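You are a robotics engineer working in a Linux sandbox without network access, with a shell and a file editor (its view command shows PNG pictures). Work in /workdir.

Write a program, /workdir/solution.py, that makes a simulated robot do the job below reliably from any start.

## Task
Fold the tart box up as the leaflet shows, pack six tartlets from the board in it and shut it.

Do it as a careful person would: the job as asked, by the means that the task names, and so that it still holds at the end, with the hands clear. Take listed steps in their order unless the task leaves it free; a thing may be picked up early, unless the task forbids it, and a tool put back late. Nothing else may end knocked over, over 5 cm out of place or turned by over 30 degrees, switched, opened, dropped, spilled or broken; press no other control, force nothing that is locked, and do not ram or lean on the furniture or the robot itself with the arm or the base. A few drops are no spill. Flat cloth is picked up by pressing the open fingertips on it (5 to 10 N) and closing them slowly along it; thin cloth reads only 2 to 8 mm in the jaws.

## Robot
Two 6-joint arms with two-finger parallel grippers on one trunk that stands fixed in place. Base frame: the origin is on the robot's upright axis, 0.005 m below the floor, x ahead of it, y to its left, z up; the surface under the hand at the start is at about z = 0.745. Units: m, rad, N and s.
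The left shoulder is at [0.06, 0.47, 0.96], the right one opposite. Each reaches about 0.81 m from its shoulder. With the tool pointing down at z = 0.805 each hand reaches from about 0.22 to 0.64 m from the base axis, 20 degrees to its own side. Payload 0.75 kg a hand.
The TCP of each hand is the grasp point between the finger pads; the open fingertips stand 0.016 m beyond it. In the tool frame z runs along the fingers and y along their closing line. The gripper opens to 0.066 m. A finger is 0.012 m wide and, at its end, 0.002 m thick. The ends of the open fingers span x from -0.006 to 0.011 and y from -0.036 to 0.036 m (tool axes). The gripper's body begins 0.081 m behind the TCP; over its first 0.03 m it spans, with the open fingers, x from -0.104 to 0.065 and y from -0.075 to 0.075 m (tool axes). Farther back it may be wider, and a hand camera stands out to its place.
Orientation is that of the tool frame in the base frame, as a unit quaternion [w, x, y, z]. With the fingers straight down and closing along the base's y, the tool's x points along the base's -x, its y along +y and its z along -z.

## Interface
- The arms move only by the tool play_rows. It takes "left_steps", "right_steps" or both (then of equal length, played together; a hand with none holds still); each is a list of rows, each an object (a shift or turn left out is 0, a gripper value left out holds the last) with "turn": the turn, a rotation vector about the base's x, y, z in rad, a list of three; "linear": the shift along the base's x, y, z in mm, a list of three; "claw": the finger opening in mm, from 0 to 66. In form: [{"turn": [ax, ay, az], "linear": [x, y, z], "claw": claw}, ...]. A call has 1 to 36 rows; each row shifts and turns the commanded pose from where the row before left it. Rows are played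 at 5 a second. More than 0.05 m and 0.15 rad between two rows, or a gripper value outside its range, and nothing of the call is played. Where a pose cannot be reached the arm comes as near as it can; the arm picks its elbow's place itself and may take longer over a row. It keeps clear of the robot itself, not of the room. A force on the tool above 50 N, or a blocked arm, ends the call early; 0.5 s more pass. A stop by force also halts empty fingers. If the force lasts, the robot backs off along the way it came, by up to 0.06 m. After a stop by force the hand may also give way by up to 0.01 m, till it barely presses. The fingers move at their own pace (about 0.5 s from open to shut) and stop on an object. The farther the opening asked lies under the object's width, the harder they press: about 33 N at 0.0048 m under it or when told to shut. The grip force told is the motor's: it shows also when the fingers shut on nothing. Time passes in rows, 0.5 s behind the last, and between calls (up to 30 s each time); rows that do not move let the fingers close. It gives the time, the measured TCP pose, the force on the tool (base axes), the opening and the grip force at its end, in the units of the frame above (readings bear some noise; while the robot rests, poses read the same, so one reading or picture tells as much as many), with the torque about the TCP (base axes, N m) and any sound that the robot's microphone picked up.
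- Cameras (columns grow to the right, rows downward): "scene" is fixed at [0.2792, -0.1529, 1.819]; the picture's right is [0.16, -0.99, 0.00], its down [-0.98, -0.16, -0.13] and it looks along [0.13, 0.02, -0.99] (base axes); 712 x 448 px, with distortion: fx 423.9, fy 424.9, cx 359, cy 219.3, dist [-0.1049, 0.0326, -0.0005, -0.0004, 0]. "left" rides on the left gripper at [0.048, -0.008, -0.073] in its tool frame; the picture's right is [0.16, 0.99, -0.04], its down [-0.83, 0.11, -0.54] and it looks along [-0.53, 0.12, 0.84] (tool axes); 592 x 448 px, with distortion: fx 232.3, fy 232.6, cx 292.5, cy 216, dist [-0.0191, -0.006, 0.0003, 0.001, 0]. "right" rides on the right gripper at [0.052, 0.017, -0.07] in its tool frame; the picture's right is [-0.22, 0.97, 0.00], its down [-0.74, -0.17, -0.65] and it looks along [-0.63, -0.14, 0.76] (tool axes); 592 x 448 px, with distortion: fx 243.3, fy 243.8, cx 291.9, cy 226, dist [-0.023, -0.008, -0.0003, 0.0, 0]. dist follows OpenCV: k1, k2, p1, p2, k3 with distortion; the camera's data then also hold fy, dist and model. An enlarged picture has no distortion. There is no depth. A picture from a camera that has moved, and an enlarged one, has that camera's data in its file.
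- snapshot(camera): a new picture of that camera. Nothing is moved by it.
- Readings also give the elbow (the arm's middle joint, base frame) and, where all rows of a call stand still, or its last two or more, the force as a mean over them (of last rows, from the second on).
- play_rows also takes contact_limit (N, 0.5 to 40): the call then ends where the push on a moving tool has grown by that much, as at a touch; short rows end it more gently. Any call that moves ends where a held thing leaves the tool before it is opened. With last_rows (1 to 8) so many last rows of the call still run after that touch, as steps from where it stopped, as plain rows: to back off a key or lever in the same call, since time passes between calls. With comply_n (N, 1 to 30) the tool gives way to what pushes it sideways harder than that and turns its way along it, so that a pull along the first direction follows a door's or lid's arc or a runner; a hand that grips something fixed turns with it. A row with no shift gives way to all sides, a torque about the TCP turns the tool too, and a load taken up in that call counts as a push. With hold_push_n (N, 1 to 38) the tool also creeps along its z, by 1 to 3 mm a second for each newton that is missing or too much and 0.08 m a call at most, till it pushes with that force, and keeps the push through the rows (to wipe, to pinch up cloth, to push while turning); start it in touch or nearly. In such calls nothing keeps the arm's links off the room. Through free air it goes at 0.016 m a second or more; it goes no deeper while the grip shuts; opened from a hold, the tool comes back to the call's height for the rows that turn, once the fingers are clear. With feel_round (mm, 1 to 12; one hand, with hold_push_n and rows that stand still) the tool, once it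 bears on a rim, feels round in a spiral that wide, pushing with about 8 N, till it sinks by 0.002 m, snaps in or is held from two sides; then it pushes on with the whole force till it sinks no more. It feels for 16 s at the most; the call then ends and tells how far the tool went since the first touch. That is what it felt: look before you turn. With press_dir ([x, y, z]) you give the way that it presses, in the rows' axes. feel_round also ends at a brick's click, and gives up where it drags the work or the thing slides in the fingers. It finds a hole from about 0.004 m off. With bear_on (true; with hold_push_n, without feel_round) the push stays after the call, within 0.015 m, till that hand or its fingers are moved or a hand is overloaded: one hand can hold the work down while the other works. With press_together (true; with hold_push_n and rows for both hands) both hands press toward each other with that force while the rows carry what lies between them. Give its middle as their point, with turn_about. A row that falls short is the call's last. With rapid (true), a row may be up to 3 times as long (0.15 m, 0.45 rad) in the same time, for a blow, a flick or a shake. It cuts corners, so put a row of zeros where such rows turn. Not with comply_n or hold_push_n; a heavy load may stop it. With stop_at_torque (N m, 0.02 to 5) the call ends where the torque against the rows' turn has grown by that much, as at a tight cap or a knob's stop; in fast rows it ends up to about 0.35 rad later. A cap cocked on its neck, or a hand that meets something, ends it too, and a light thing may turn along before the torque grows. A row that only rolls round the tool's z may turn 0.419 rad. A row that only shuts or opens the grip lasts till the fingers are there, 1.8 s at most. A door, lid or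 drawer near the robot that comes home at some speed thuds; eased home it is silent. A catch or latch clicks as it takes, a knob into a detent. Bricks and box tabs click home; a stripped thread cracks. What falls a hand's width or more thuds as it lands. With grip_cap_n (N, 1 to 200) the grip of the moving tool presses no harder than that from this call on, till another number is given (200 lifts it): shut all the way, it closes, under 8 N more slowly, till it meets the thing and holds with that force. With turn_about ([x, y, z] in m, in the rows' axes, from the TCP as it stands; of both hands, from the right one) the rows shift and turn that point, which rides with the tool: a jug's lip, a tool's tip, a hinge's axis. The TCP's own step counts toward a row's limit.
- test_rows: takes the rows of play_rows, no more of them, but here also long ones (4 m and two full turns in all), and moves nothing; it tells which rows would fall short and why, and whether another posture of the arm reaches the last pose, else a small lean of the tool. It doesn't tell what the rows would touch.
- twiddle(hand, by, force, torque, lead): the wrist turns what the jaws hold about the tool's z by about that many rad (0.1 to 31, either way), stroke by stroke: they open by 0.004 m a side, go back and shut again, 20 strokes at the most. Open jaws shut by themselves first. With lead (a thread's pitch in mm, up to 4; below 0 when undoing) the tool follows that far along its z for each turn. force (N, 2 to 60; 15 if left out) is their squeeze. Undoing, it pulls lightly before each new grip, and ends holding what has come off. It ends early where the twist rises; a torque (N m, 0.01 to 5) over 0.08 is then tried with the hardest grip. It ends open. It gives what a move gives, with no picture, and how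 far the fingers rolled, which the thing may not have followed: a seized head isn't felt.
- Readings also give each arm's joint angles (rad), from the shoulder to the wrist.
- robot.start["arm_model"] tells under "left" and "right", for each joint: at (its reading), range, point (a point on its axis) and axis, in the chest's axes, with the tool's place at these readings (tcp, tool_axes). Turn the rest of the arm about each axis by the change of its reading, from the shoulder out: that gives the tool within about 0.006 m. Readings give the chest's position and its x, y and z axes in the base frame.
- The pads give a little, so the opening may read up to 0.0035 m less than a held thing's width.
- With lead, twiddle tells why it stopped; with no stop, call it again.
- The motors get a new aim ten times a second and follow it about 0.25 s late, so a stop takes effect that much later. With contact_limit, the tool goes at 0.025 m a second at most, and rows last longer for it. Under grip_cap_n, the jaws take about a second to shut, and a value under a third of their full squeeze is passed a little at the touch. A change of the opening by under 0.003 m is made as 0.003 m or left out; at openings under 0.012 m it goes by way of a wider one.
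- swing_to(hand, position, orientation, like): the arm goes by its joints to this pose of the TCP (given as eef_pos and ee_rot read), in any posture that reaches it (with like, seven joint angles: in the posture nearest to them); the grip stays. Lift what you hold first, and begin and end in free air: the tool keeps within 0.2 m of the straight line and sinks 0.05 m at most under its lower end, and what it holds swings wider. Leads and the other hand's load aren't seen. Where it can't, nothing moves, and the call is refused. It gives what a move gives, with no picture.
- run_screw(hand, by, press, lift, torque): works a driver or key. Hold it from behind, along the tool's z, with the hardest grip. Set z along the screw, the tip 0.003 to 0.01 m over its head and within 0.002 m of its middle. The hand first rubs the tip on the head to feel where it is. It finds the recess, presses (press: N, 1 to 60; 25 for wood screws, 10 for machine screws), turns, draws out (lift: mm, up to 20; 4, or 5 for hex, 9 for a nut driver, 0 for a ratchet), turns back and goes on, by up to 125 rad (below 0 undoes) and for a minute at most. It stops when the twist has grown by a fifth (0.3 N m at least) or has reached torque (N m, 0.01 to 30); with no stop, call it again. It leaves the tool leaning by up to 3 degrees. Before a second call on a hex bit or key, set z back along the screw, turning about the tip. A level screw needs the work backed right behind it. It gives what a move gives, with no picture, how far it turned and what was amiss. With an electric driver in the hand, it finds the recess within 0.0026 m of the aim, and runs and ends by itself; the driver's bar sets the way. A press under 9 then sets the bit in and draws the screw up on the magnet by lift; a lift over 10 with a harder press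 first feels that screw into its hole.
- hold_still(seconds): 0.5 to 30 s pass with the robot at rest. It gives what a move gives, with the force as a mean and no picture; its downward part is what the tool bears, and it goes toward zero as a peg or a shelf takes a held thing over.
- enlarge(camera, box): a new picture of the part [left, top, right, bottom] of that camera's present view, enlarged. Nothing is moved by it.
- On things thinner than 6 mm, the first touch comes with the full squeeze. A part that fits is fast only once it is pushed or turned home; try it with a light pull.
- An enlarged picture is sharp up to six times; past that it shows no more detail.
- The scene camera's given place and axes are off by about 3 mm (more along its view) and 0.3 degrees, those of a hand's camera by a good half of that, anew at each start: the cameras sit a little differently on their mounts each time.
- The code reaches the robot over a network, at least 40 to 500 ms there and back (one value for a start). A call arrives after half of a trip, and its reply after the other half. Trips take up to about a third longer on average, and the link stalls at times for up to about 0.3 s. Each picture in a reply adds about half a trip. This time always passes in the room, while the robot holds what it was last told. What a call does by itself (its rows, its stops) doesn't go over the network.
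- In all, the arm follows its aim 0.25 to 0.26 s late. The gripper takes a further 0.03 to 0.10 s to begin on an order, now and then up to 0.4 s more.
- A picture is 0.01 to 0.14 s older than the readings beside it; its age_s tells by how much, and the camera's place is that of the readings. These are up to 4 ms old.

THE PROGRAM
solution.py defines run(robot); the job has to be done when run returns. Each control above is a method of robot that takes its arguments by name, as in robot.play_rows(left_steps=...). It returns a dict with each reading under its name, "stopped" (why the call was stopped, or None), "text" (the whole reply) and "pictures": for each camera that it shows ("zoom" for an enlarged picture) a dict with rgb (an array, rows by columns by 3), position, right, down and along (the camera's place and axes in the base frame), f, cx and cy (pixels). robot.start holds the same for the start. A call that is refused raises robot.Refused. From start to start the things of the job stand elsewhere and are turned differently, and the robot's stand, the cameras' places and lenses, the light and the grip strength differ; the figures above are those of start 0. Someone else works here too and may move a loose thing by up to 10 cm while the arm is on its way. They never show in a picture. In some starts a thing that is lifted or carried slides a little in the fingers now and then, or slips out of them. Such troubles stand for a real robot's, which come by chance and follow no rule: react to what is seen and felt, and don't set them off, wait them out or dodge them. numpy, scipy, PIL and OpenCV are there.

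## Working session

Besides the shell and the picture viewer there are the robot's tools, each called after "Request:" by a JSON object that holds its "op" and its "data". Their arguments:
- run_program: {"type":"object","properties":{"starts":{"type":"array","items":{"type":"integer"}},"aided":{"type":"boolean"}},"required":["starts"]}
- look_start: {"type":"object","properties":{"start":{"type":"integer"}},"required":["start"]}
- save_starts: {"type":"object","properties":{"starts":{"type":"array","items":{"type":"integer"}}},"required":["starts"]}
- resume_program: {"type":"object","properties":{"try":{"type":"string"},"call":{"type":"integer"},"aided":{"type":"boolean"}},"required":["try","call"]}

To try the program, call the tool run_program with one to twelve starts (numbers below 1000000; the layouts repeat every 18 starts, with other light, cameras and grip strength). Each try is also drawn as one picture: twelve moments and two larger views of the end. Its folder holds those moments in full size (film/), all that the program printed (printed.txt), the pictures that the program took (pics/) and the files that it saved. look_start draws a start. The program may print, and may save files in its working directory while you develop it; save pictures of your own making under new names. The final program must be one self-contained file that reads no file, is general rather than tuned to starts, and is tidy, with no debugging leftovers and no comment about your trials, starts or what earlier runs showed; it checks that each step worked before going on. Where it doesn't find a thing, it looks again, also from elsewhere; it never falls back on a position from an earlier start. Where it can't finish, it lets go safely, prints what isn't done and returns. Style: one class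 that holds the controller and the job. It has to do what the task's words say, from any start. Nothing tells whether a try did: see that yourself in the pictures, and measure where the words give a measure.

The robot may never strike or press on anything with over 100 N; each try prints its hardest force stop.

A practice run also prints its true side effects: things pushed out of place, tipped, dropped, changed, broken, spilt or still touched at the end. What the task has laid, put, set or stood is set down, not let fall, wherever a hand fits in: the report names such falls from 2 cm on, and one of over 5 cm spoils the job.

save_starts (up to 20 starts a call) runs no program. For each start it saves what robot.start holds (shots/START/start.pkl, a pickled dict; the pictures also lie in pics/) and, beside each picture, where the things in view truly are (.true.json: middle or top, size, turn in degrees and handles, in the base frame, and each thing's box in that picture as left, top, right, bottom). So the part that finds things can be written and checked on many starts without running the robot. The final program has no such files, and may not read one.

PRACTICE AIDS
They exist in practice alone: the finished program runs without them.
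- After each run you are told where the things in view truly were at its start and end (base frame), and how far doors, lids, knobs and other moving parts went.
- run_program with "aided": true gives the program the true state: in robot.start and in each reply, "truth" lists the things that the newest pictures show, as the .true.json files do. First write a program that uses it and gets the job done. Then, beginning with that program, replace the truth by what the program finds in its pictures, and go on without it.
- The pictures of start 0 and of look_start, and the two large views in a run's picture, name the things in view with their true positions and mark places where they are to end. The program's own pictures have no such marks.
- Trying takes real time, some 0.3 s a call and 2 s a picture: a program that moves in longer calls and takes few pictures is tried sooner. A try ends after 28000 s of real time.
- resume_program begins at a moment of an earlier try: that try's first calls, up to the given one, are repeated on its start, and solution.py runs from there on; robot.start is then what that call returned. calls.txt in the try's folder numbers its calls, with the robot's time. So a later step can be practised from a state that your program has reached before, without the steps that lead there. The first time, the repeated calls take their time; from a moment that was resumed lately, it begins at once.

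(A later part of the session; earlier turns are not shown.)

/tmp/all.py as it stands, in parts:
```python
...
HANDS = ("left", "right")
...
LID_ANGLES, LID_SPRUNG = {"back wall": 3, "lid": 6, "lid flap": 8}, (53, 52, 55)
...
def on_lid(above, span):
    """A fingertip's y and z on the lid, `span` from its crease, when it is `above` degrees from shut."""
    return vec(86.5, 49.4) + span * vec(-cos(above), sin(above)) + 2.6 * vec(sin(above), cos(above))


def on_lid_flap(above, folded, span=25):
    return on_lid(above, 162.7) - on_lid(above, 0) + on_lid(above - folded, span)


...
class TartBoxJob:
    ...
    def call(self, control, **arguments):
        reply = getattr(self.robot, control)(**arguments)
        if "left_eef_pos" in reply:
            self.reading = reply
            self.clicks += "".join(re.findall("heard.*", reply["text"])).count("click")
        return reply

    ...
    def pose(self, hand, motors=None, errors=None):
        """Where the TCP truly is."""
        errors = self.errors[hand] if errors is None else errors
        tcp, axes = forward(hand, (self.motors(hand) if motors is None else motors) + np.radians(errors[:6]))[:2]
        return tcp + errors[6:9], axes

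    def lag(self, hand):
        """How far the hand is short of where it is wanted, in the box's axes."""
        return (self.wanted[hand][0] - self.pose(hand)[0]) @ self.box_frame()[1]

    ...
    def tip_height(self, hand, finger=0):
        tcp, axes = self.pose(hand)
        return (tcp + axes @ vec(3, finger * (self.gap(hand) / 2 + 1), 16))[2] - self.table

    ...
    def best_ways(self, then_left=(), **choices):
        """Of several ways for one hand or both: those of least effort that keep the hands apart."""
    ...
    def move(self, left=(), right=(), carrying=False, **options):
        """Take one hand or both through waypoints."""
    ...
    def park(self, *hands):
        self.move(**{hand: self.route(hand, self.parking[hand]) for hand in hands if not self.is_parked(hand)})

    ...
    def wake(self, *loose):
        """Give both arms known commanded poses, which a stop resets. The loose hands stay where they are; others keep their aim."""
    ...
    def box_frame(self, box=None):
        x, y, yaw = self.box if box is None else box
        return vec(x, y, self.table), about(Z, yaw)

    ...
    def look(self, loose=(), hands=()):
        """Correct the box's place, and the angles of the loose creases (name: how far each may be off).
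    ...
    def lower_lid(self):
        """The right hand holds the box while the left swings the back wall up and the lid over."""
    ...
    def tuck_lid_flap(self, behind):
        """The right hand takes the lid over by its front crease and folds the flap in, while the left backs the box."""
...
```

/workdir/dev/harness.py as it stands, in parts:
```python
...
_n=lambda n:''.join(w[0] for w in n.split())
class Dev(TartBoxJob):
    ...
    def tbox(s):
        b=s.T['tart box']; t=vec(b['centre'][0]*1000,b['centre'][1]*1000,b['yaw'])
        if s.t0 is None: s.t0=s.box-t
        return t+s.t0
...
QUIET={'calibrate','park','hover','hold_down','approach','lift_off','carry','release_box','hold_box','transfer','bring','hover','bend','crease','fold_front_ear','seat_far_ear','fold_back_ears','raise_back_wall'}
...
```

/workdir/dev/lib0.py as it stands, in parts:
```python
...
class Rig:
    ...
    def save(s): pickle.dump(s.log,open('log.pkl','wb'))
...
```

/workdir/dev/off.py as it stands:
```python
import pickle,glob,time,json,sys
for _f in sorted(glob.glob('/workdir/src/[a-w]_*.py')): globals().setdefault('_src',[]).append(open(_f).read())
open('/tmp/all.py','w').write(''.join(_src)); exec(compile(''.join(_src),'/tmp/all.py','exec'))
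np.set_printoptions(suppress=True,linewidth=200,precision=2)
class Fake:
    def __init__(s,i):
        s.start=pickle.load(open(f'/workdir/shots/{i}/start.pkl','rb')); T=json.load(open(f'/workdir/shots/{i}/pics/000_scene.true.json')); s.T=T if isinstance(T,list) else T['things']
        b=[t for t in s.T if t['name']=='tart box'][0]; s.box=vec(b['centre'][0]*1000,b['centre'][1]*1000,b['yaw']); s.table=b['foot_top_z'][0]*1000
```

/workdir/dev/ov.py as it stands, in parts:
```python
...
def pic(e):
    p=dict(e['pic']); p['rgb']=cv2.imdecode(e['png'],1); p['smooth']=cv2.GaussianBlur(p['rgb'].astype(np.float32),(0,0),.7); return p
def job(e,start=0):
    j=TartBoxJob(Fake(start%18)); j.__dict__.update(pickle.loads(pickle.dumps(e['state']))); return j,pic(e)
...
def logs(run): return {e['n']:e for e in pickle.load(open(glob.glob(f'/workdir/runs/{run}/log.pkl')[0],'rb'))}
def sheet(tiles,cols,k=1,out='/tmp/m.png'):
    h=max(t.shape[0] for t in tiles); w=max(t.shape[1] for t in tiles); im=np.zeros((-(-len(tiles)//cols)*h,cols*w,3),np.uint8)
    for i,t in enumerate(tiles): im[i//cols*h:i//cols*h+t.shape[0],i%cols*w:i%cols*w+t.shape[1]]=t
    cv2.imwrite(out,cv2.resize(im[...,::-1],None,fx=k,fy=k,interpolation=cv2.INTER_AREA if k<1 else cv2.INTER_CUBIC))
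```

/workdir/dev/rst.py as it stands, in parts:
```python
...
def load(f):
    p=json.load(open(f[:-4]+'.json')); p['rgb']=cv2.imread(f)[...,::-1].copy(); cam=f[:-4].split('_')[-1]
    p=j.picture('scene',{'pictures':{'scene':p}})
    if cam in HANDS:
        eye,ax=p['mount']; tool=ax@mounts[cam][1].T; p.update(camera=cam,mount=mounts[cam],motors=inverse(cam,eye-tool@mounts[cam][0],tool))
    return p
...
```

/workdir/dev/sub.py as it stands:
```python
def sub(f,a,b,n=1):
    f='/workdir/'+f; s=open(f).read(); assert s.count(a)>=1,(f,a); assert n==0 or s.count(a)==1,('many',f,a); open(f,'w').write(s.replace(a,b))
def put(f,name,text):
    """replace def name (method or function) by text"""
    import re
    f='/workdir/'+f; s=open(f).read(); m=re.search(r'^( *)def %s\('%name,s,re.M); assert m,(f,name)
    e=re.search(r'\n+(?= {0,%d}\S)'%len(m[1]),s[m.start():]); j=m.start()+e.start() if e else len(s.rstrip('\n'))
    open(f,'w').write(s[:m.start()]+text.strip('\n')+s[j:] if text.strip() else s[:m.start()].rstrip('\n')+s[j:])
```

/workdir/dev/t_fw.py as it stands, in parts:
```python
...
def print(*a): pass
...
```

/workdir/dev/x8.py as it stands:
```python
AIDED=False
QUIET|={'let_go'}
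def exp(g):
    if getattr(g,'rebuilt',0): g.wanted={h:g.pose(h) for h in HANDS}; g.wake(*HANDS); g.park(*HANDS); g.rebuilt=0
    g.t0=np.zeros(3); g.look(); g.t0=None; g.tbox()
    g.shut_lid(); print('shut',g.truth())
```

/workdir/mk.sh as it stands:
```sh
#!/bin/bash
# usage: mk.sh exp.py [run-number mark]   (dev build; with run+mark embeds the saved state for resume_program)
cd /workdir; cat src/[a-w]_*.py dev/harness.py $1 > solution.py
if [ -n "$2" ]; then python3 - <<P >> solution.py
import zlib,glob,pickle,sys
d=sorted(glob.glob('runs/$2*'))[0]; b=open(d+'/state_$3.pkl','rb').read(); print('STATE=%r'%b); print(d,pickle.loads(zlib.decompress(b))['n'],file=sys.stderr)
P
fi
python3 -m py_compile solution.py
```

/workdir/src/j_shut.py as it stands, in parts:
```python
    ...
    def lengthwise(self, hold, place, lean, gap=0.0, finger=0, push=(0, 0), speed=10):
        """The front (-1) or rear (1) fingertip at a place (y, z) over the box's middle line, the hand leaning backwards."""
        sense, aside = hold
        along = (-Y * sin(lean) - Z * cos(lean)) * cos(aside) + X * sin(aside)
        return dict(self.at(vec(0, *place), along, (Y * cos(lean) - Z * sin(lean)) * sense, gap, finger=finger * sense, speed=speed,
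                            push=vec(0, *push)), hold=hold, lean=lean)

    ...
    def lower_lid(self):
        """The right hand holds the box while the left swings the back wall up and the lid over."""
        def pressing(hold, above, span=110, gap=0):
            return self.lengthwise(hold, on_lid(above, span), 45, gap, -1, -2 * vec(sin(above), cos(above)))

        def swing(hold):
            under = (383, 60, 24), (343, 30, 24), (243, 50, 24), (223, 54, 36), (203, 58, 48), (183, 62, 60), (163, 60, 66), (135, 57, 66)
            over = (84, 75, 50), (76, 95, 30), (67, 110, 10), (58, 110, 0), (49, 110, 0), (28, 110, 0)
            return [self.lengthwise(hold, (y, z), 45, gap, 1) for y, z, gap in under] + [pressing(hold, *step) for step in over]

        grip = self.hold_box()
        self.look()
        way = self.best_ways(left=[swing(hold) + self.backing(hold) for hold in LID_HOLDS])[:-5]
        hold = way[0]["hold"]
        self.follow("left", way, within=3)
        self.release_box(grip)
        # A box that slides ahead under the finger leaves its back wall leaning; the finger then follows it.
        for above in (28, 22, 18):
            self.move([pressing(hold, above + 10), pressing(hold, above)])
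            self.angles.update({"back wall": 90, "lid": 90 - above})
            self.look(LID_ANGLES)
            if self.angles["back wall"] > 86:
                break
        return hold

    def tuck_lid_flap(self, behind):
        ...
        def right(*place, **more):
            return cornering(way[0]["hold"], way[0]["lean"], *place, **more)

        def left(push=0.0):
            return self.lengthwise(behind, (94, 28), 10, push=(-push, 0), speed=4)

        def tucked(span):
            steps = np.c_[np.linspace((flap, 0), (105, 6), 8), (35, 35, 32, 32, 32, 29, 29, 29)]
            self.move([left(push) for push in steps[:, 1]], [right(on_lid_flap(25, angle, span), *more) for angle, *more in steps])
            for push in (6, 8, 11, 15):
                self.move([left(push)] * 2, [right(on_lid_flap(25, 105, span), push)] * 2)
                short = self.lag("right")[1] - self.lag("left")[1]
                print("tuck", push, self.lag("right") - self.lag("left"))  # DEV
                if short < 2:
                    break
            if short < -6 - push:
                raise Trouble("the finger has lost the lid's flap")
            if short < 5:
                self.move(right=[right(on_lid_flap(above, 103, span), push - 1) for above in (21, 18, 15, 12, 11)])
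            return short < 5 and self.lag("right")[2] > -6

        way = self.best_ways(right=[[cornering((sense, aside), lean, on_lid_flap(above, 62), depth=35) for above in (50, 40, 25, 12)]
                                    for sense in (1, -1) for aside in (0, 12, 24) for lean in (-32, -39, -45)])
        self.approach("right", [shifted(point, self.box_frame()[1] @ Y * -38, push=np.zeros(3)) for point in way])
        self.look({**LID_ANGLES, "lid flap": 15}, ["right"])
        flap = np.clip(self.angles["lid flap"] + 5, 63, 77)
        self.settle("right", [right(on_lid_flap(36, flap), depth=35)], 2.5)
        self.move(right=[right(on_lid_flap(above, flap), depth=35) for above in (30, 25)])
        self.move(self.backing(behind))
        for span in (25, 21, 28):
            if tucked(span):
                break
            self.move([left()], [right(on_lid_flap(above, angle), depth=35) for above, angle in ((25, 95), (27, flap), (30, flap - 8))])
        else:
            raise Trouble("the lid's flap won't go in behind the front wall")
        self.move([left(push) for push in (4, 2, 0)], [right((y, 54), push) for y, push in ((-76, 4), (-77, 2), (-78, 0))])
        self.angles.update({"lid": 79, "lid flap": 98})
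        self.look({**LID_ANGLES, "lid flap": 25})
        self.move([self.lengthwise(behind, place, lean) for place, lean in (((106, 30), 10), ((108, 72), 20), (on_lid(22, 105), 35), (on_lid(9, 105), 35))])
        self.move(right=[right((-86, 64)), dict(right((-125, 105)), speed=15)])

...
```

View /tmp/m.png

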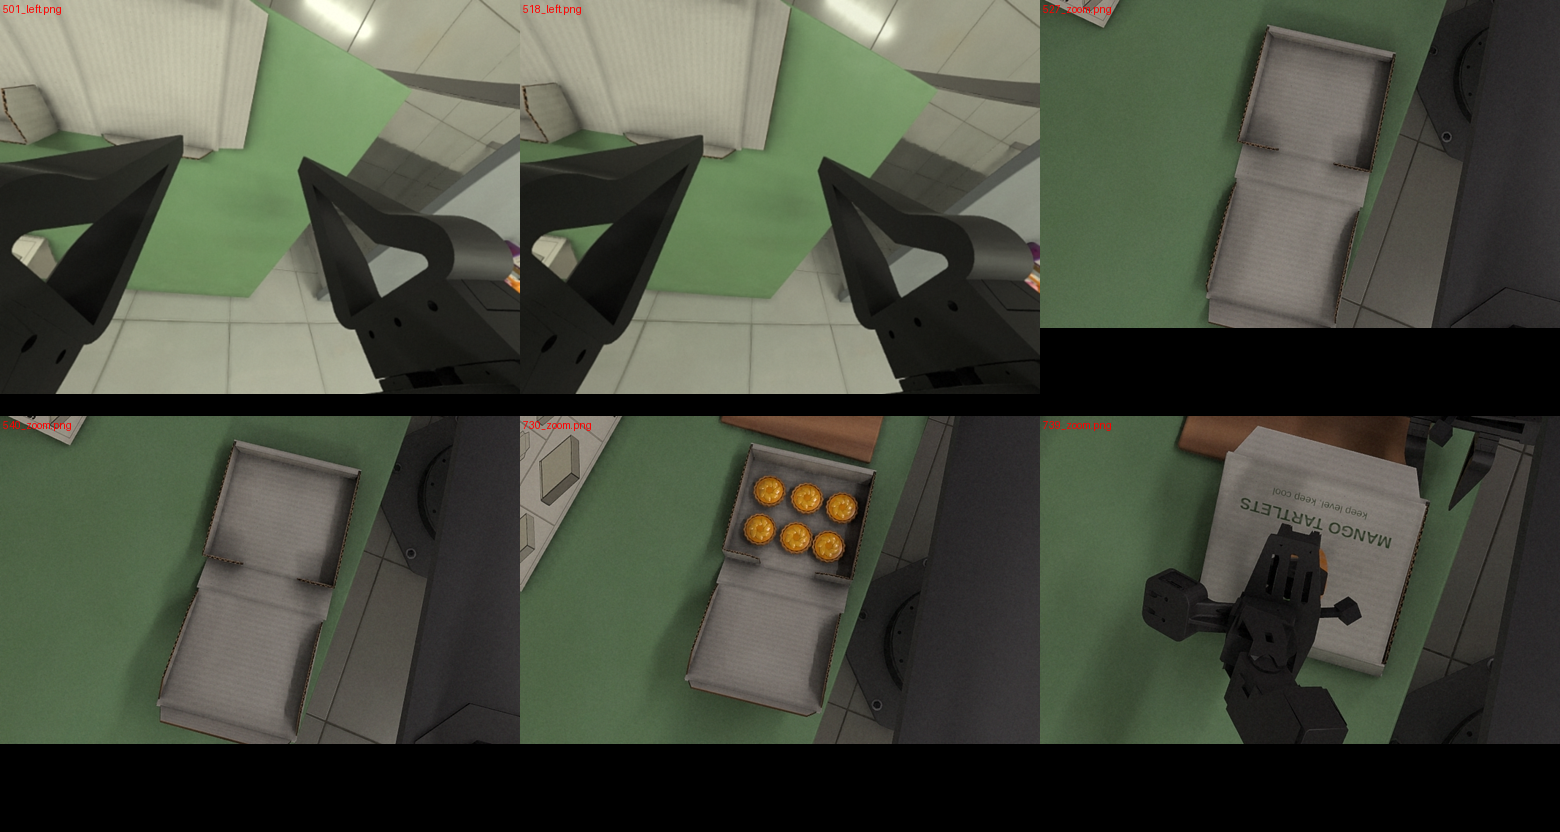

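```bash
cd /workdir && for d in runs/13[689]*; do grep -q "mark flat" $d/out.txt || continue; echo -n "${d##*t}: "; sed -n '/^edge lf/,/mark back/p' $d/out.txt | grep -v lift_edge | grep -o "^edge lf [0-9]*\|pry\| lf[=~][0-9]*\|mark flat" | tr '\n' ' ' | tr -s ' '| cut -c1-170; done
```

```text
208: pry pry pry pry pry pry lf~ edge lf 36 lf~25 edge lf lf~27 edge lf 22 pry lf=23 pry lf=122 pry lf=63 lf~ edge lf 64 lf~68 mark flat lf=54 
212: pry pry pry pry pry pry lf~ edge lf 104 lf~27 edge lf 24 pry pry lf=138 pry lf=73 lf~77 edge lf 74 lf~77 mark flat lf=63 
213: pry pry pry pry pry pry lf~ edge lf 35 lf~29 edge lf 31 pry lf=16 pry lf=137 pry lf=73 lf~30 edge lf 75 lf~78 mark flat lf=62 
215: pry pry pry pry pry pry lf~ edge lf 116 lf~24 edge lf 87 pry lf=21 pry lf=126 pry lf=67 lf~71 edge lf 67 lf~71 mark flat lf=58 
216: pry pry pry pry pry pry lf~ edge lf 39 lf~20 edge lf 114 pry pry lf=116 pry lf=60 lf~14 edge lf 60 lf~67 lf=62 mark flat lf=54 
217: pry pry pry pry pry pry lf~ edge lf 103 lf~27 edge lf 87 pry pry lf=140 pry lf=76 lf~22 edge lf 77 lf~79 mark flat lf=67 
218: pry pry pry pry pry pry lf~3 edge lf lf~7 edge lf 95 lf~19 edge lf 98 pry lf=19 pry lf=116 pry lf=60 lf~56 edge lf 53 lf~61 lf=64 mark flat lf=57 
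219: pry pry pry pry pry pry lf~8 edge lf 42 lf~10 lf~5 edge lf 40 lf~22 edge lf 32 pry pry lf=126 pry lf=69 lf~70 edge lf 68 lf~69 mark flat lf=62 
221: pry pry pry pry pry pry lf~ edge lf 105 lf~20 edge lf 39 pry pry lf=120 pry lf=61 lf~ edge lf 61 lf~67 lf=62 mark flat lf=54 
202: pry pry pry pry pry pry lf~0 edge lf 84 lf~21 edge lf 24 pry pry lf=119 pry lf=64 lf~64 edge lf 60 lf~65 lf=65 mark flat lf=59 
213: pry pry pry pry pry pry lf~ edge lf 42 lf~27 edge lf 31 pry pry lf=138 pry lf=72 lf~27 edge lf 73 lf~76 mark flat lf=60 
214: pry pry pry pry pry pry lf~ edge lf 8 lf~20 edge lf 7 lf~30 edge lf 21 pry pry lf=119 pry lf=63 lf~66 edge lf 63 lf~67 mark flat lf=54 
217: pry pry pry pry pry pry lf~0 edge lf 43 lf~26 edge lf 40 pry pry lf=130 pry lf=70 lf~26 edge lf 69 lf~72 mark flat lf=63 
220: pry pry pry pry pry pry pry pry pry lf~ edge lf 37 lf~22 edge lf 89 pry pry lf=121 pry lf=64 lf~68 edge lf 65 lf~69 mark flat lf=58 
222: pry pry pry pry pry pry lf~ edge lf 27 lf~25 edge lf 29 lf~33 lf=28 lf~33 edge lf 34 lf~56 lf=52 mark flat lf=46 
223: pry pry pry pry pry pry lf~ edge lf 36 lf~23 edge lf pry pry lf=123 pry lf=65 lf~69 edge lf 65 lf~69 mark flat lf=50 
224: pry pry pry pry pry pry lf~ edge lf 89 lf~22 edge lf 15 pry pry lf=120 pry lf=63 lf~68 edge lf 65 lf~67 mark flat lf=55 
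225: pry pry pry pry pry pry lf~ edge lf 41 lf~33 edge lf 28 pry pry lf=138 pry lf=71 lf~30 edge lf 74 lf~75 mark flat lf=55 
227: pry pry pry pry pry pry lf~1 edge lf 31 lf~23 edge lf 25 pry pry lf=122 pry lf=68 lf~ edge lf 68 lf~70 mark flat lf=57 
202: pry pry pry pry pry pry lf~0 edge lf 97 lf~1 lf~1 edge lf 30 lf~21 edge lf 23 pry pry lf=123 pry lf=64 lf~64 edge lf 61 lf~61 mark flat lf=57 
207: pry pry pry pry pry pry lf~2 edge lf 122 lf~3 edge lf 121 lf~20 edge lf 41 pry lf=17 pry lf=117 pry lf=62 lf~65 edge lf 63 lf~65 mark flat lf=56 
226: pry pry pry pry pry pry lf~ edge lf 103 lf~25 edge lf 38 pry pry lf=130 pry lf=67 lf~71 edge lf 67 lf~71 mark flat lf=52 
227: pry pry pry pry pry pry lf~1 edge lf 31 lf~23 edge lf 26 pry lf=12 pry lf=102 pry lf=60 lf~62 edge lf 59 lf~61 mark flat lf=53 
228: pry pry pry lf~ edge lf 39 lf~9 lf~20 edge lf 98 pry pry lf=119 pry lf=61 lf~64 edge lf 60 lf~68 lf=64 mark flat lf=57 
229: pry pry pry pry pry pry lf~1 edge lf 36 lf~23 edge lf 83 pry pry lf=125 pry lf=67 lf~70 edge lf 67 lf~70 mark flat lf=61 
230: pry pry pry pry pry pry lf~ edge lf 30 lf~8 edge lf 27 lf~31 edge lf 28 pry lf=25 pry lf=139 pry lf=75 lf~79 edge lf 76 lf~79 mark flat lf=63 
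231: pry pry pry pry pry pry lf~0 edge lf 37 lf~23 edge lf 104 pry pry lf=125 pry lf=64 lf~68 edge lf 65 lf~68 mark flat lf=56 
232: pry pry pry pry pry pry lf~ edge lf 96 lf~23 edge lf 98 pry lf=20 pry lf=124 pry lf=65 lf~69 edge lf 65 lf~68 mark flat lf=50 
233: pry pry pry pry pry pry lf~ edge lf 94 lf~23 edge lf 38 pry pry lf=124 pry lf=66 lf~69 edge lf 67 lf~69 mark flat lf=59 
234: pry pry pry pry pry pry lf~0 edge lf 36 lf~25 edge lf 110 pry lf=16 pry lf=132 pry lf=70 lf~74 edge lf 72 lf~74 mark flat lf=55 
235: pry pry pry pry pry pry lf~0 edge lf 37 lf~7 edge lf 37 lf~23 edge lf 38 pry lf=30 pry lf=122 pry lf=68 lf~72 edge lf 68 lf~72 mark flat lf=61 
```

```bash
cd /workdir && cat > /tmp/e.py <<'E'
exec(open('dev/sub.py').read())
f='src/j_shut.py'
s=open(f).read()
a=s.index("        def tucked(span):"); b=s.index("        way = self.best_ways(right=[[cornering")
s=s[:a]+'''        def tucked(span, fold):
            """Only the flap's spring keeps the lid shut, so it is folded no farther than it takes to clear the wall."""
            push, short = 2.0, 0.0
            for above, angle, depth in [(25, 84, 33), (25, 96, 30)] + [(above, fold, 29) for above in (25, 25, 25, 20, 16, 13, 10.5)]:
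                if above < 25 and short > 5:
                    return False
                self.move([left(push / 2)], [right(on_lid_flap(above, angle, span), push, depth)])
                short = self.lag("right")[1] - self.lag("left")[1]
                print("tuck", round(push, 1), self.lag("right") - self.lag("left"))  # DEV
                push = np.clip(push + 0.35 * short, 0, 12)
            return self.lag("right")[2] > -6

'''+s[b:]
open(f,'w').write(s)
sub(f,'''        for span in (25, 21, 28):
            if tucked(span):''','''        for attempt in (25, 106), (21, 112), (28, 115):
            if tucked(*attempt):''')
sub(f,'''        self.move([left(push) for push in (4, 2, 0)], [right((y, 54), push) for y, push in ((-76, 4), (-77, 2), (-78, 0))])''',
'''        self.move([left()], [right((y, 53), push) for y, push in ((-77, 2), (-78, 0))])''')
sub(f,'''        self.move([self.lengthwise(behind, place, lean) for place, lean in (((106, 30), 10), ((108, 72), 20), (on_lid(22, 105), 35), (on_lid(9, 105), 35))])''',
'''        self.move([self.lengthwise(behind, place, lean) for place, lean in (((106, 30), 10), ((108, 72), 20), (on_lid(22, 105), 35), (on_lid(7, 105), 35))])''')
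sub(f,'''        for above in (28, 22, 18):
            self.move([pressing(hold, above + 10), pressing(hold, above)])
            self.angles.update({"back wall": 90, "lid": 90 - above})
            self.look(LID_ANGLES)
            if self.angles["back wall"] > 86:
''','''        for above in (28, 24, 21, 18):
            self.move([pressing(hold, above + 10), pressing(hold, above)])
            self.angles.update({"back wall": 90, "lid": 90 - above})
            before = self.box
            self.look(LID_ANGLES)
            if self.angles["back wall"] > 86 and np.linalg.norm(self.box - before) < 8:
''')
sub(f,"right(on_lid_flap(36, flap), depth=35)], 2.5)","right(on_lid_flap(40, flap), depth=35)], 2.5)")
E
python3 /tmp/e.py; ./mk.sh dev/x8.py 140_start301 packed
```

```text
runs/140_start301 599
```

Request:
{"op": "resume_program", "data": {"try": "140_start301", "call": 599, "aided": true}}

```text
start 301: the program ran to its end; ended at 1586 s after 46 calls; force stops 0; side effects: none; picture: runs/143_start301/film.png
truly, at the start (base frame, m): tart box middle [0.41, 0.185, 0.734], turned 2.0 degrees; tartlet middle [0.46, -0.077, 0.755], turned -155.0 degrees; tart box inside top [0.41, 0.186, 0.736], turned 2.0 degrees; tartlet middle [0.536, -0.173, 0.755], turned 121.0 degrees; tartlet middle [0.547, -0.06, 0.755], turned 45.0 degrees; tartlet middle [0.446, -0.147, 0.755], turned -62.0 degrees; tartlet middle [0.377, -0.162, 0.755], turned -76.0 degrees; tartlet middle [0.396, -0.04, 0.755], turned -115.0 degrees; tart box left front ear middle [0.294, 0.068, 0.734], turned to -0.0 degrees (shut 90.0, open 0.0); tart box left side middle [0.29, 0.18, 0.734], turned to 0.0 degrees (shut 90.0, open 0.0); tart box front wall middle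 [0.414, 0.075, 0.734], turned to -0.0 degrees (shut 90.0, open 0.0); tart box wall top middle [0.415, 0.048, 0.734], turned to -0.0 degrees (shut 90.0, open 0.0); tart box inner wall middle [0.416, 0.021, 0.734], turned to 0.0 degrees (shut 90.0, open 0.0); board middle [0.462, -0.109, 0.739], turned -98.0 degrees; tart box left back ear middle [0.286, 0.29, 0.734], turned to 0.0 degrees (shut 90.0, open 0.0); tart box back wall middle [0.406, 0.295, 0.734], turned to -0.0 degrees (shut 90.0, open 0.0)
truly, at the end (base frame, m): tart box middle [0.379, 0.087, 0.734], turned 5.0 degrees; tartlet middle [0.38, 0.126, 0.746], turned -40.0 degrees; tart box inside top [0.379, 0.089, 0.736], turned 5.0 degrees; tartlet middle [0.383, 0.061, 0.746], turned -109.0 degrees; tartlet middle [0.431, 0.129, 0.746], turned 14.0 degrees; tartlet middle [0.432, 0.063, 0.746], turned -16.0 degrees; tartlet middle [0.321, 0.114, 0.746], turned 30.0 degrees; tartlet middle [0.329, 0.053, 0.746], turned 44.0 degrees
truly, parts that move: tart box left front ear turns from 90 (shut) to 0 (open) degrees: -0 at the start, -0 to 89.6 on the way, 89.6 at the end; tart box left side turns from 90 (shut) to 0 (open) degrees: 0 at the start, 0 to 89.2 on the way, 89 at the end; tart box front wall turns from 90 (shut) to 0 (open) degrees: -0 at the start, -0 to 89.4 on the way, 89.4 at the end; tart box wall top turns from 90 (shut) to 0 (open) degrees: -0 at the start, -0 to 84.5 on the way, 84.5 at the end; tart box inner wall turns from 90 (shut) to 0 (open) degrees: 0 at the start, 0 to 94.6 on the way, 94.6 at the end; tart box left back ear turns from 90 (shut) to 0 (open) degrees: 0 at the start, 0 to 92 on the way, 92 at the end; tart box back wall turns from 90 (shut) to 0 (open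) degrees: -0 at the start, -0 to 90.5 on the way, 90.5 at the end; tart box lid flap turns from 90 (shut) to 0 (open) degrees: 61 at the start, 61 to 105 on the way, 90.9 at the end
```

```bash
cd /workdir; cat $(ls -d runs/* | tail -1)/out.txt | cut -c1-220
```

```text
604 look (0 -0 0)  218/120 box=(6 5 0) lf=61 llw=95 l=-1 bw=26
605 look (-0 0 0) bw~28 l~-4 lf~63 194/145 box=0
608 look (-2 -0 -0)  173/126 ls=89 wt=84 iw=95 fw=89 lbe=92 rs=90 rbe=89
611 lower_lid: L(1.2 15.2 133.4)(1.2 16.7 132.0) F(-4 5 2) g0.0/21 box=(2 -1 -1) lf=62 l=40 bw=91 rlw=95
613 lower_lid: L(0.3 -10.8 103.3)(0.3 -9.4 101.9) F(-2 4 3) g0.0/22 box=(1 -2 -1) lf=63 l=61 bw=90
614 look (1 -1 -1) bw~90 l~61 lf~60 212/44 box=0 lfe=90
619 look (1 -0 -0) bw~90 l~62 lf~63 370/94 
620 tuck_lid_flap: R(1.9 -62.6 141.1)(1.9 -36.5 167.1) F(-6 -6 1) g34.8/0 
621 tuck_lid_flap: R(0.8 -62.5 140.3)(0.9 -36.4 166.1) F(3 3 -4) g34.8/0 
622 tuck_lid_flap: R(-1.4 -61.8 141.6)(-1.2 -35.5 167.4) F(2 3 -3) g34.8/0 
623 tuck_lid_flap: R(-0.3 -60.5 145.3)(-0.1 -34.5 171.4) F(6 7 -1) g34.8/0 
624 tuck_lid_flap: R(-0.5 -80.0 102.2)(-0.4 -54.0 128.2) F(1 2 2) g34.8/0 lf=74 l=62
625 tuck_lid_flap: L(-0.4 93.5 28.5) F(-3 5 2) g0.0/22 rbe=90
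626 tucked: L(0.1 93.2 28.6) F(-3 6 2) g0.0/21 R(-0.2 -74.7 98.9)(-0.2 -48.7 124.9) F(-5 -6 2) g34.8/0 lf=87 l=61
tuck 2.0 [ 0.3 -2.8 -0.8]
627 tucked: L(0.2 93.1 28.6) F(-3 5 3) g0.0/21 R(0.2 -71.0 96.0)(0.3 -48.4 118.6) F(-5 -6 4) g29.9/1 lf=95 l=63
tuck 1.0 [-0.  -1.5 -0. ]
628 tucked: L(0.2 93.0 28.6) F(-2 6 3) g0.0/21 R(1.6 -69.5 92.8)(2.0 -46.8 115.4) F(-7 -8 3) g30.1/0 lf=100
tuck 0.5 [-1.6  0.6  1.3]
629 tucked: L(0.2 93.1 28.6) F(-3 5 3) g0.0/21 R(1.6 -69.2 92.7)(2.0 -46.6 115.3) F(-5 -7 2) g29.9/0 lf=101
tuck 0.7 [-1.6  0.5  1.4]
630 tucked: L(0.2 93.0 28.6) F(-2 5 4) g0.0/21 R(1.6 -69.2 92.7)(2.0 -46.6 115.3) F(-6 -7 3) g29.9/1 
tuck 0.8 [-1.6  0.4  1.4]
631 tucked: L(0.2 93.0 28.6) F(-2 6 3) g0.0/21 R(2.0 -70.9 78.7)(2.2 -49.5 100.1) F(0 -1 3) g28.2/0 lf=105 l=69
tuck 1.0 [-2.  -0.7  2.4]
632 tucked: L(0.2 93.0 28.6) F(-4 4 3) g0.0/22 R(2.2 -74.1 68.5)(2.4 -52.6 90.0) F(2 -0 2) g28.4/1 lf=102 l=74
tuck 0.7 [-2.1  0.7  1.5]
633 tucked: L(0.3 93.0 28.6) F(-5 5 3) g0.0/21 R(2.4 -75.5 59.4)(2.6 -53.9 80.8) F(1 -2 4) g28.4/1 lf=100 l=77
tuck 1.0 [-2.2  1.2  2.2]
634 tucked: L(0.3 93.0 28.5) F(-5 6 3) g0.0/21 R(2.5 -76.2 51.6)(2.9 -54.8 72.9) F(1 -1 4) g28.2/1 l=80
tuck 1.4 [-2.3  1.7  3. ]
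635 tuck_lid_flap: L(0.3 93.0 28.5) F(-3 4 2) g0.0/21 R(2.4 -77.5 54.3)(2.6 -56.2 75.6) F(6 5 -3) g28.2/0 lf=96 l=79
636 look (-1 -0 0) bw~90 l~79 lf~98 192/55 
637 tuck_lid_flap: L(-0.9 -18.6 65.7) F(-4 5 4) g0.0/21 l=81 bw=91 rlw=94
638 tuck_lid_flap: R(1.1 -125.1 104.4)(1.1 -103.7 125.5) F(5 3 -3) g28.1/0 bw=90
639 press_lid: L(-0.5 -22.2 60.1) F(-4 5 2) g0.0/21 box=(1 -3 -0) lf=94 l=84
640 press_lid: L(-0.4 -22.8 56.5) F(-3 4 2) g0.0/21 lf=93 l=86
641 press_lid: L(-0.3 -23.2 50.7) F(-3 5 4) g0.0/21 lf=91 l=90
642 press_lid: L(0.9 -24.0 67.3) F(5 -4 -4) g0.0/21 l=85 bw=87
TROUBLE the lid springs open ['run', 'exp', 'shut_lid']
== mark end 645 t=1586
```

```bash
cd /workdir && python3 - <<'E'
import pickle,zlib
s=pickle.loads(zlib.decompress(open('runs/143_start301/state_end.pkl','rb').read()))
print({k:v.get('now') for k,v in s['T'].items()}, s['fresh'])
print(s['T']['lid'])
E
python3 - <<'E'
from PIL import Image
import glob
a=Image.open(sorted(glob.glob('/workdir/runs/143*/pics/*.png'))[-1]).convert('RGB'); b=Image.open('/workdir/runs/143_start301/film.png').crop((0,600,1280,1000))
a.thumbnail((500,400)); S=Image.new('RGB',(1780,400)); S.paste(a,(0,0)); S.paste(b,(500,0)); S.save('/tmp/m.png')
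E
```

```text
{'tart box': None, 'inside': None, 'lid flap': 90.9, 'left lid wing': 95.0, 'lid': 84.8, 'back wall': np.float64(86.5195165511894), 'left side': 89.0, 'wall top': 84.5, 'inner wall': 94.6, 'front wall': 89.4, 'left back ear': 92.0, 'right side': 90.4, 'right back ear': 90.0, 'right lid wing': 94.5, 'left front ear': 89.6} ['tart box', 'tartlet', 'inside', 'tartlet', 'tartlet', 'tartlet', 'tartlet', 'tartlet']
{'name': 'tart box lid', 'centre': [0.378, 0.096, 0.793], 'moves': 'turns', 'axis': [1.0, 0.09, 0.0], 'pivot': [0.371, 0.177, 0.781], 'now': 84.8, 'shut_open': [90.0, 0.0]}
```

View /tmp/m.png

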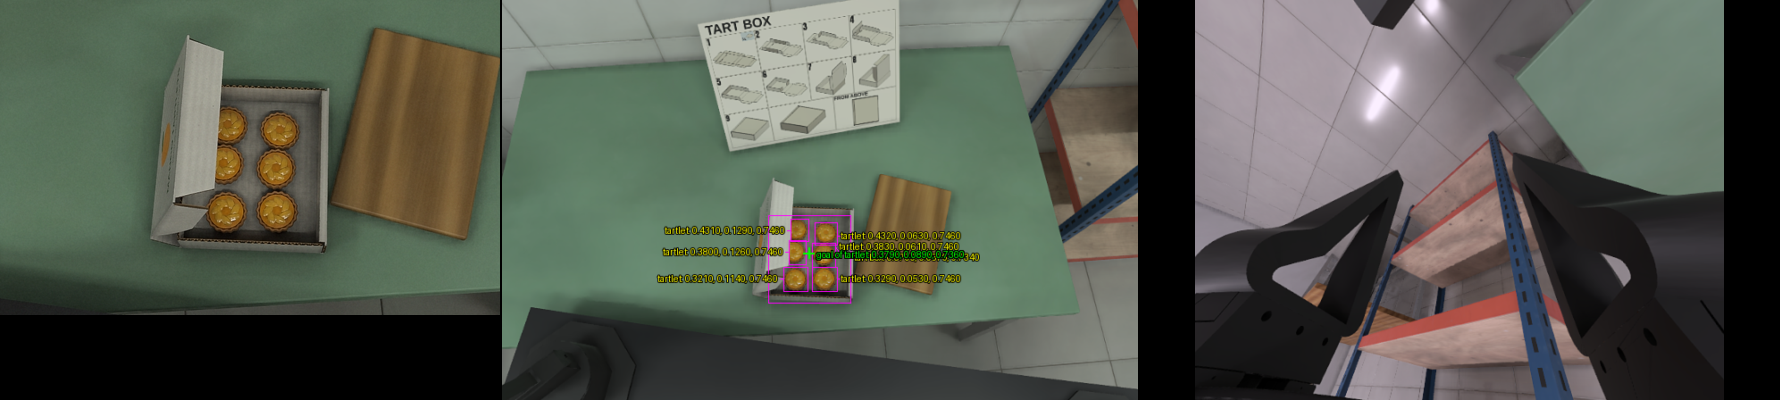

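```bash
cd /workdir; cat > dev/x9.py <<'E'
AIDED=False
QUIET|={'let_go','tucked','tuck_lid_flap','lower_lid','exp'}
def exp(g):
    if getattr(g,'rebuilt',0): g.wanted={h:g.pose(h) for h in HANDS}; g.wake(*HANDS); g.park(*HANDS); g.rebuilt=0
    g.t0=np.zeros(3); g.look(); g.t0=None; g.tbox()
    b=g.lower_lid(); g.tuck_lid_flap(b)
    def sh(t): print(t,'z %.1f'%g.tip_height('left'),{_n(n):round(float(g.T[n]['now']),1) for n in ('lid','back wall','lid flap','left side','right side','left back ear','left lid wing') if n in g.fresh or n=='back wall'},np.round(g.reading['left_contact_force']))
    for above,push,wait in ((0,3,0),(-3,4,0),(-4,7,0),(-4,7,25)):
        g.move([g.lengthwise(b,on_lid(a,110),35,push=(-p/3,-p),speed=4) for a,p in ((3,3),(above,push),(above,push))]); sh('press')
        if wait: g.call('hold_still',seconds=wait); sh('waited')
        for a in (0,3,7):
            g.move([g.lengthwise(b,on_lid(a,110),35,speed=2)]); sh('  up %d'%a)
        for k in range(2):
            g.call('hold_still',seconds=3); g.move([g.lengthwise(b,on_lid(a,110),35,speed=2)]); sh('  wait')
E
./mk.sh dev/x9.py 140_start301 packed
```

```text
runs/140_start301 599
```

Request:
{"op": "resume_program", "data": {"try": "140_start301", "call": 599, "aided": true}}

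```text
start 301: the program ran to its end; ended at 1669 s after 74 calls; force stops 0; side effects: tart board was pushed out of place; tart box lid is still touched; tart box flap is still touched; picture: runs/144_start301/film.png
truly, at the start (base frame, m): tart box middle [0.41, 0.185, 0.734], turned 2.0 degrees; tartlet middle [0.46, -0.077, 0.755], turned -155.0 degrees; tart box inside top [0.41, 0.186, 0.736], turned 2.0 degrees; tartlet middle [0.536, -0.173, 0.755], turned 121.0 degrees; tartlet middle [0.547, -0.06, 0.755], turned 45.0 degrees; tartlet middle [0.446, -0.147, 0.755], turned -62.0 degrees; tartlet middle [0.377, -0.162, 0.755], turned -76.0 degrees; tartlet middle [0.396, -0.04, 0.755], turned -115.0 degrees; tart box left front ear middle [0.294, 0.068, 0.734], turned to -0.0 degrees (shut 90.0, open 0.0); tart box left side middle [0.29, 0.18, 0.734], turned to 0.0 degrees (shut 90.0, open 0.0); tart box front wall middle [0.414, 0.075, 0.734], turned to -0.0 degrees (shut 90.0, open 0.0); tart box wall top middle [0.415, 0.048, 0.734], turned to -0.0 degrees (shut 90.0, open 0.0); tart box inner wall middle [0.416, 0.021, 0.734], turned to 0.0 degrees (shut 90.0, open 0.0); board middle [0.462, -0.109, 0.739], turned -98.0 degrees; tart box left back ear middle [0.286, 0.29, 0.734], turned to 0.0 degrees (shut 90.0, open 0.0); tart box back wall middle [0.406, 0.295, 0.734], turned to -0.0 degrees (shut 90.0, open 0.0)
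truly, at the end (base frame, m): tart box middle [0.401, 0.005, 0.734], turned 8.0 degrees; tartlet middle [0.4, 0.044, 0.746], turned -38.0 degrees; tart box inside top [0.4, 0.006, 0.736], turned 8.0 degrees; tartlet middle [0.405, -0.021, 0.746], turned -107.0 degrees; tartlet middle [0.45, 0.048, 0.746], turned 16.0 degrees; tartlet middle [0.454, -0.018, 0.746], turned -14.0 degrees; tartlet middle [0.341, 0.029, 0.746], turned 32.0 degrees; tartlet middle [0.351, -0.031, 0.746], turned 46.0 degrees; tart box lid flap middle [0.405, -0.028, 0.859], turned to 138.2 degrees (shut 90.0, open 0.0); tart box lid middle [0.397, 0.033, 0.83], turned to 61.9 degrees (shut 90.0, open 0.0); tart box back wall middle [0.389, 0.094, 0.758], turned to 81.3 degrees (shut 90.0, open 0.0); tart box wall top middle [0.412, -0.078, 0.782], turned to 84.5 degrees (shut 90.0, open 0.0); tart box inner wall middle [0.411, -0.074, 0.759], turned to 94.6 degrees (shut 90.0, open 0.0); tart box front wall middle [0.412, -0.081, 0.758], turned to 89.4 degrees (shut 90.0, open 0.0); tart box left back ear middle [0.32, 0.078, 0.758], turned to 88.9 degrees (shut 90.0, open 0.0); tart box right lid wing middle [0.489, 0.032, 0.817], turned to 94.5 degrees (shut 90.0, open 0.0)
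truly, parts that move: tart box left front ear turns from 90 (shut) to 0 (open) degrees: -0 at the start, -0 to 89.6 on the way, 89.6 at the end; tart box left side turns from 90 (shut) to 0 (open) degrees: 0 at the start, 0 to 89.2 on the way, 88.9 at the end; tart box front wall turns from 90 (shut) to 0 (open) degrees: -0 at the start, -0 to 89.4 on the way, 89.4 at the end; tart box wall top turns from 90 (shut) to 0 (open) degrees: -0 at the start, -0 to 84.5 on the way, 84.5 at the end; tart box inner wall turns from 90 (shut) to 0 (open) degrees: 0 at the start, 0 to 94.6 on the way, 94.6 at the end; tart box left back ear turns from 90 (shut) to 0 (open) degrees: 0 at the start, 0 to 100.2 on the way, 88.9 at the end; tart box back wall turns from 90 (shut) to 0 (open) degrees: -0 at the start, -0 to 90.9 on the way, 81.3 at the end; tart box lid flap turns from 90 (shut) to 0 (open) degrees: 61 at the start, 61 to 149.1 on the way, 138.2 at the end
```

```bash
cd /workdir; cat $(ls -d runs/* | tail -1)/out.txt | grep -v "^tuck" | cut -c1-220
```

```text
604 look (0 -0 0)  218/120 box=(6 5 0) lf=61 llw=95 l=-1 bw=26
607 look (-2 0 -0)  187/109 box=0 ls=89 wt=84 iw=95 fw=89 lbe=92 rs=90 rbe=89
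614 look (1 -2 -0) bw~90 l~60 lf~60 217/41 lf=63 l=60 bw=90 rlw=95 lfe=90
617 look (1 -0 -0) bw~90 l~62 lf~64 373/98 
638 look (1 -8 0) bw~79 l~97 lf~98 106/95 lf=80 l=44 bw=80 lbe=90
press z 82.2 {'l': 50.7, 'bw': 90.8, 'lf': 140.3} [-5. 11. 27.]
  up 0 z 82.0 {'l': 50.8, 'bw': 90.8, 'lf': 143.3, 'lbe': 97.3} [-4.  8. 24.]
  up 3 z 83.6 {'l': 50.6, 'bw': 89.5, 'lf': 140.4, 'lbe': 97.8} [ 6. -1.  8.]
  up 7 z 83.9 {'l': 55.4, 'bw': 83.3, 'lf': 131.3, 'lbe': 97.8} [ 6. -2.  5.]
  wait z 83.8 {'l': 55.6, 'bw': 83.1, 'lf': 131.1, 'lbe': 97.8} [ 5. -1.  6.]
  wait z 83.8 {'l': 55.6, 'bw': 83.1, 'lf': 131.1, 'lbe': 97.8} [ 5. -0.  6.]
press z 83.3 {'l': 49.2, 'bw': 90.9, 'lf': 145.3} [-6. 11. 31.]
  up 0 z 83.6 {'l': 50.8, 'bw': 88.9, 'lf': 143.2, 'lbe': 100.1} [ 0.  4. 13.]
  up 3 z 83.7 {'l': 51.9, 'bw': 87.6, 'lf': 141.5, 'lbe': 100.1} [ 4. -0.  9.]
  up 7 z 83.7 {'l': 58.1, 'bw': 80.5, 'lf': 132.2, 'lbe': 100.1} [ 6. -1.  6.]
  wait z 83.7 {'l': 58.3, 'bw': 80.3, 'lf': 131.9, 'lbe': 100.1} [ 5. -0.  5.]
  wait z 83.7 {'l': 58.4, 'bw': 80.3, 'lf': 131.8, 'lbe': 100.1} [ 5. -0.  7.]
press z 82.4 {'l': 50.4, 'bw': 90.7, 'lf': 149.1, 'lbe': 100.2} [-7. 11. 31.]
  up 0 z 81.7 {'l': 55.9, 'bw': 86.3, 'lf': 148.1, 'lbe': 100.2} [ 4. -1. 12.]
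  up 3 z 81.7 {'l': 58.6, 'bw': 83.0, 'lf': 142.6, 'lbe': 100.2} [ 5. -2.  7.]
  up 7 z 82.3 {'l': 60.2, 'bw': 80.0, 'lf': 135.7, 'lbe': 95.6} [ 6. -3.  4.]
  wait z 82.3 {'l': 60.2, 'bw': 79.9, 'lf': 135.3, 'lbe': 93.8} [ 6. -2.  4.]
  wait z 82.3 {'l': 60.3, 'bw': 79.8, 'lf': 135.2, 'lbe': 92.9} [ 5. -3.  5.]
press z 79.3 {'l': 59.4, 'bw': 85.3, 'lf': 145.4, 'lbe': 92.9} [-8. 14. 33.]
waited z 79.3 {'l': 59.5, 'bw': 85.3, 'lf': 145.2, 'lbe': 92.9} [-6. 12. 30.]
  up 0 z 79.3 {'l': 62.0, 'bw': 82.3, 'lf': 144.7, 'lbe': 92.9} [ 4.  1. 10.]
  up 3 z 79.5 {'l': 62.2, 'bw': 81.9, 'lf': 144.4, 'lbe': 92.1} [ 5. -2.  6.]
  up 7 z 80.0 {'l': 61.9, 'bw': 81.4, 'lf': 138.7, 'lbe': 90.4} [ 6. -3.  3.]
  wait z 80.0 {'l': 61.9, 'bw': 81.4, 'lf': 138.3, 'lbe': 89.1} [ 5. -2.  4.]
  wait z 80.0 {'l': 61.9, 'bw': 81.3, 'lf': 138.2, 'lbe': 88.9} [ 5. -2.  4.]
== mark end 673 t=1668
```

```bash
cd /workdir; grep "^tuck" runs/144*/out.txt; ls runs/144*/pics/*.png | xargs -n1 basename | tr '\n' ' '; python3 - <<'E'
exec(open('/workdir/dev/ov.py').read())
L=logs('144*'); e=L[617]; j,p=job(e)
S=pickle.load(open(glob.glob('/workdir/runs/144*/servo.pkl')[0],'rb')); c,B=j.box_frame()
for n,tag,h,qw,q,hd,lead,push,F in S:
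    if 617<n<641 and h=='right':
        t,R=j.pose(h,q); tw,Rw=j.pose(h,qw); print(n,tag,((t-c)@B).round(1),((tw-c)@B).round(1),np.round(F@B))
sheet([cv2.resize(pic(L[k])['rgb'],(520,400)) for k in L if k>=616],3)
E
```

```text
tuck 2.0 [-2.4  5.3 -2.5]
tuck 3.9 [-3.2  9.3 -3.9]
tuck 7.1 [-4.7 12.4 -6.9]
tuck 11.5 [-5.2 11.7 -7.9]
tuck 12.0 [ -4.9  10.4 -10.4]
tuck 2.0 [-2.   1.2 -1. ]
tuck 2.4 [ 3.6 -3.6  0.5]
tuck 1.2 [ 0.6 -0.3  1.7]
tuck 1.1 [ 0.  -0.6  1.1]
tuck 0.8 [-0.4 -1.6  1. ]
tuck 0.3 [-0.8  1.4  3.4]
tuck 0.8 [1.5 0.6 3.5]
tuck 1.0 [1.8 0.4 3.1]
tuck 1.1 [ 2.3 -0.4  4.1]
661_zoom.png 662_scene.png 666_zoom.png 669_zoom.png 676_zoom.png 678_zoom.png 679_right.png 701_zoom.png 618 tuck_lid_flap [  4.1 -61.3 164.4] [  3.9 -59.9 168.7] [-5. -6.  2.]
619 tuck_lid_flap [  4.7 -60.1 166.9] [  3.9 -59.9 168.7] [-1. -1. -3.]
620 tuck_lid_flap [  3.1 -80.5 124.8] [  3.9 -79.4 127.3] [-0.  1.  3.]
622 tucked [  6.8 -78.2 123.5] [  3.9 -75.4 121.8] [ -6. -10.   5.]
623 tucked [  8.4 -77.1 120.9] [  3.9 -72.1 118. ] [ -7. -14.   7.]
624 tucked [ 11.4 -74.2 121.9] [  3.9 -68.3 116.1] [ -7. -17.   8.]
625 tucked [ 12.2 -73.2 122.8] [  3.9 -68.3 116.1] [ -6. -19.   9.]
626 tucked [ 12.7 -71.5 125.3] [  3.9 -68.3 116.1] [ -6. -20.   9.]
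627 tuck_lid_flap [  7.1 -79.  141.1] [  3.9 -75.8 144.7] [ 1. -0. -4.]
628 tucked [  5.6 -73.4 125.6] [  3.9 -73.4 125.2] [ 2. -1.  4.]
629 tucked [ -0.5 -66.6 120.7] [  3.9 -70.7 121.8] [-5. -5.  1.]
630 tucked [  2.5 -64.7 117.3] [  3.9 -65.5 119.5] [-5. -6.  1.]
631 tucked [  3.1 -64.3 117.9] [  3.9 -65.5 119.5] [-5. -5.  2.]
632 tucked [  3.5 -63.5 118. ] [  3.9 -65.5 119.5] [-5. -5.  2.]
633 tucked [  3.9 -70.  102.2] [  3.9 -69.1 106.2] [1. 1. 2.]
634 tucked [  1.9 -71.7  91.4] [  3.9 -71.2  95.3] [0. 1. 2.]
635 tucked [  1.6 -72.5  83.5] [  3.9 -72.2  87.1] [0. 0. 3.]
636 tucked [  1.1 -72.2  75.6] [  3.9 -72.7  80.2] [0. 0. 3.]
637 tuck_lid_flap [  2.5 -80.7  69.6] [  3.9 -78.9  75.2] [ 3.  3. -1.]
640 tuck_lid_flap [   5.7 -141.4  111.2] [   5.9 -133.9  127.2] [ 7.  4. -9.]
```

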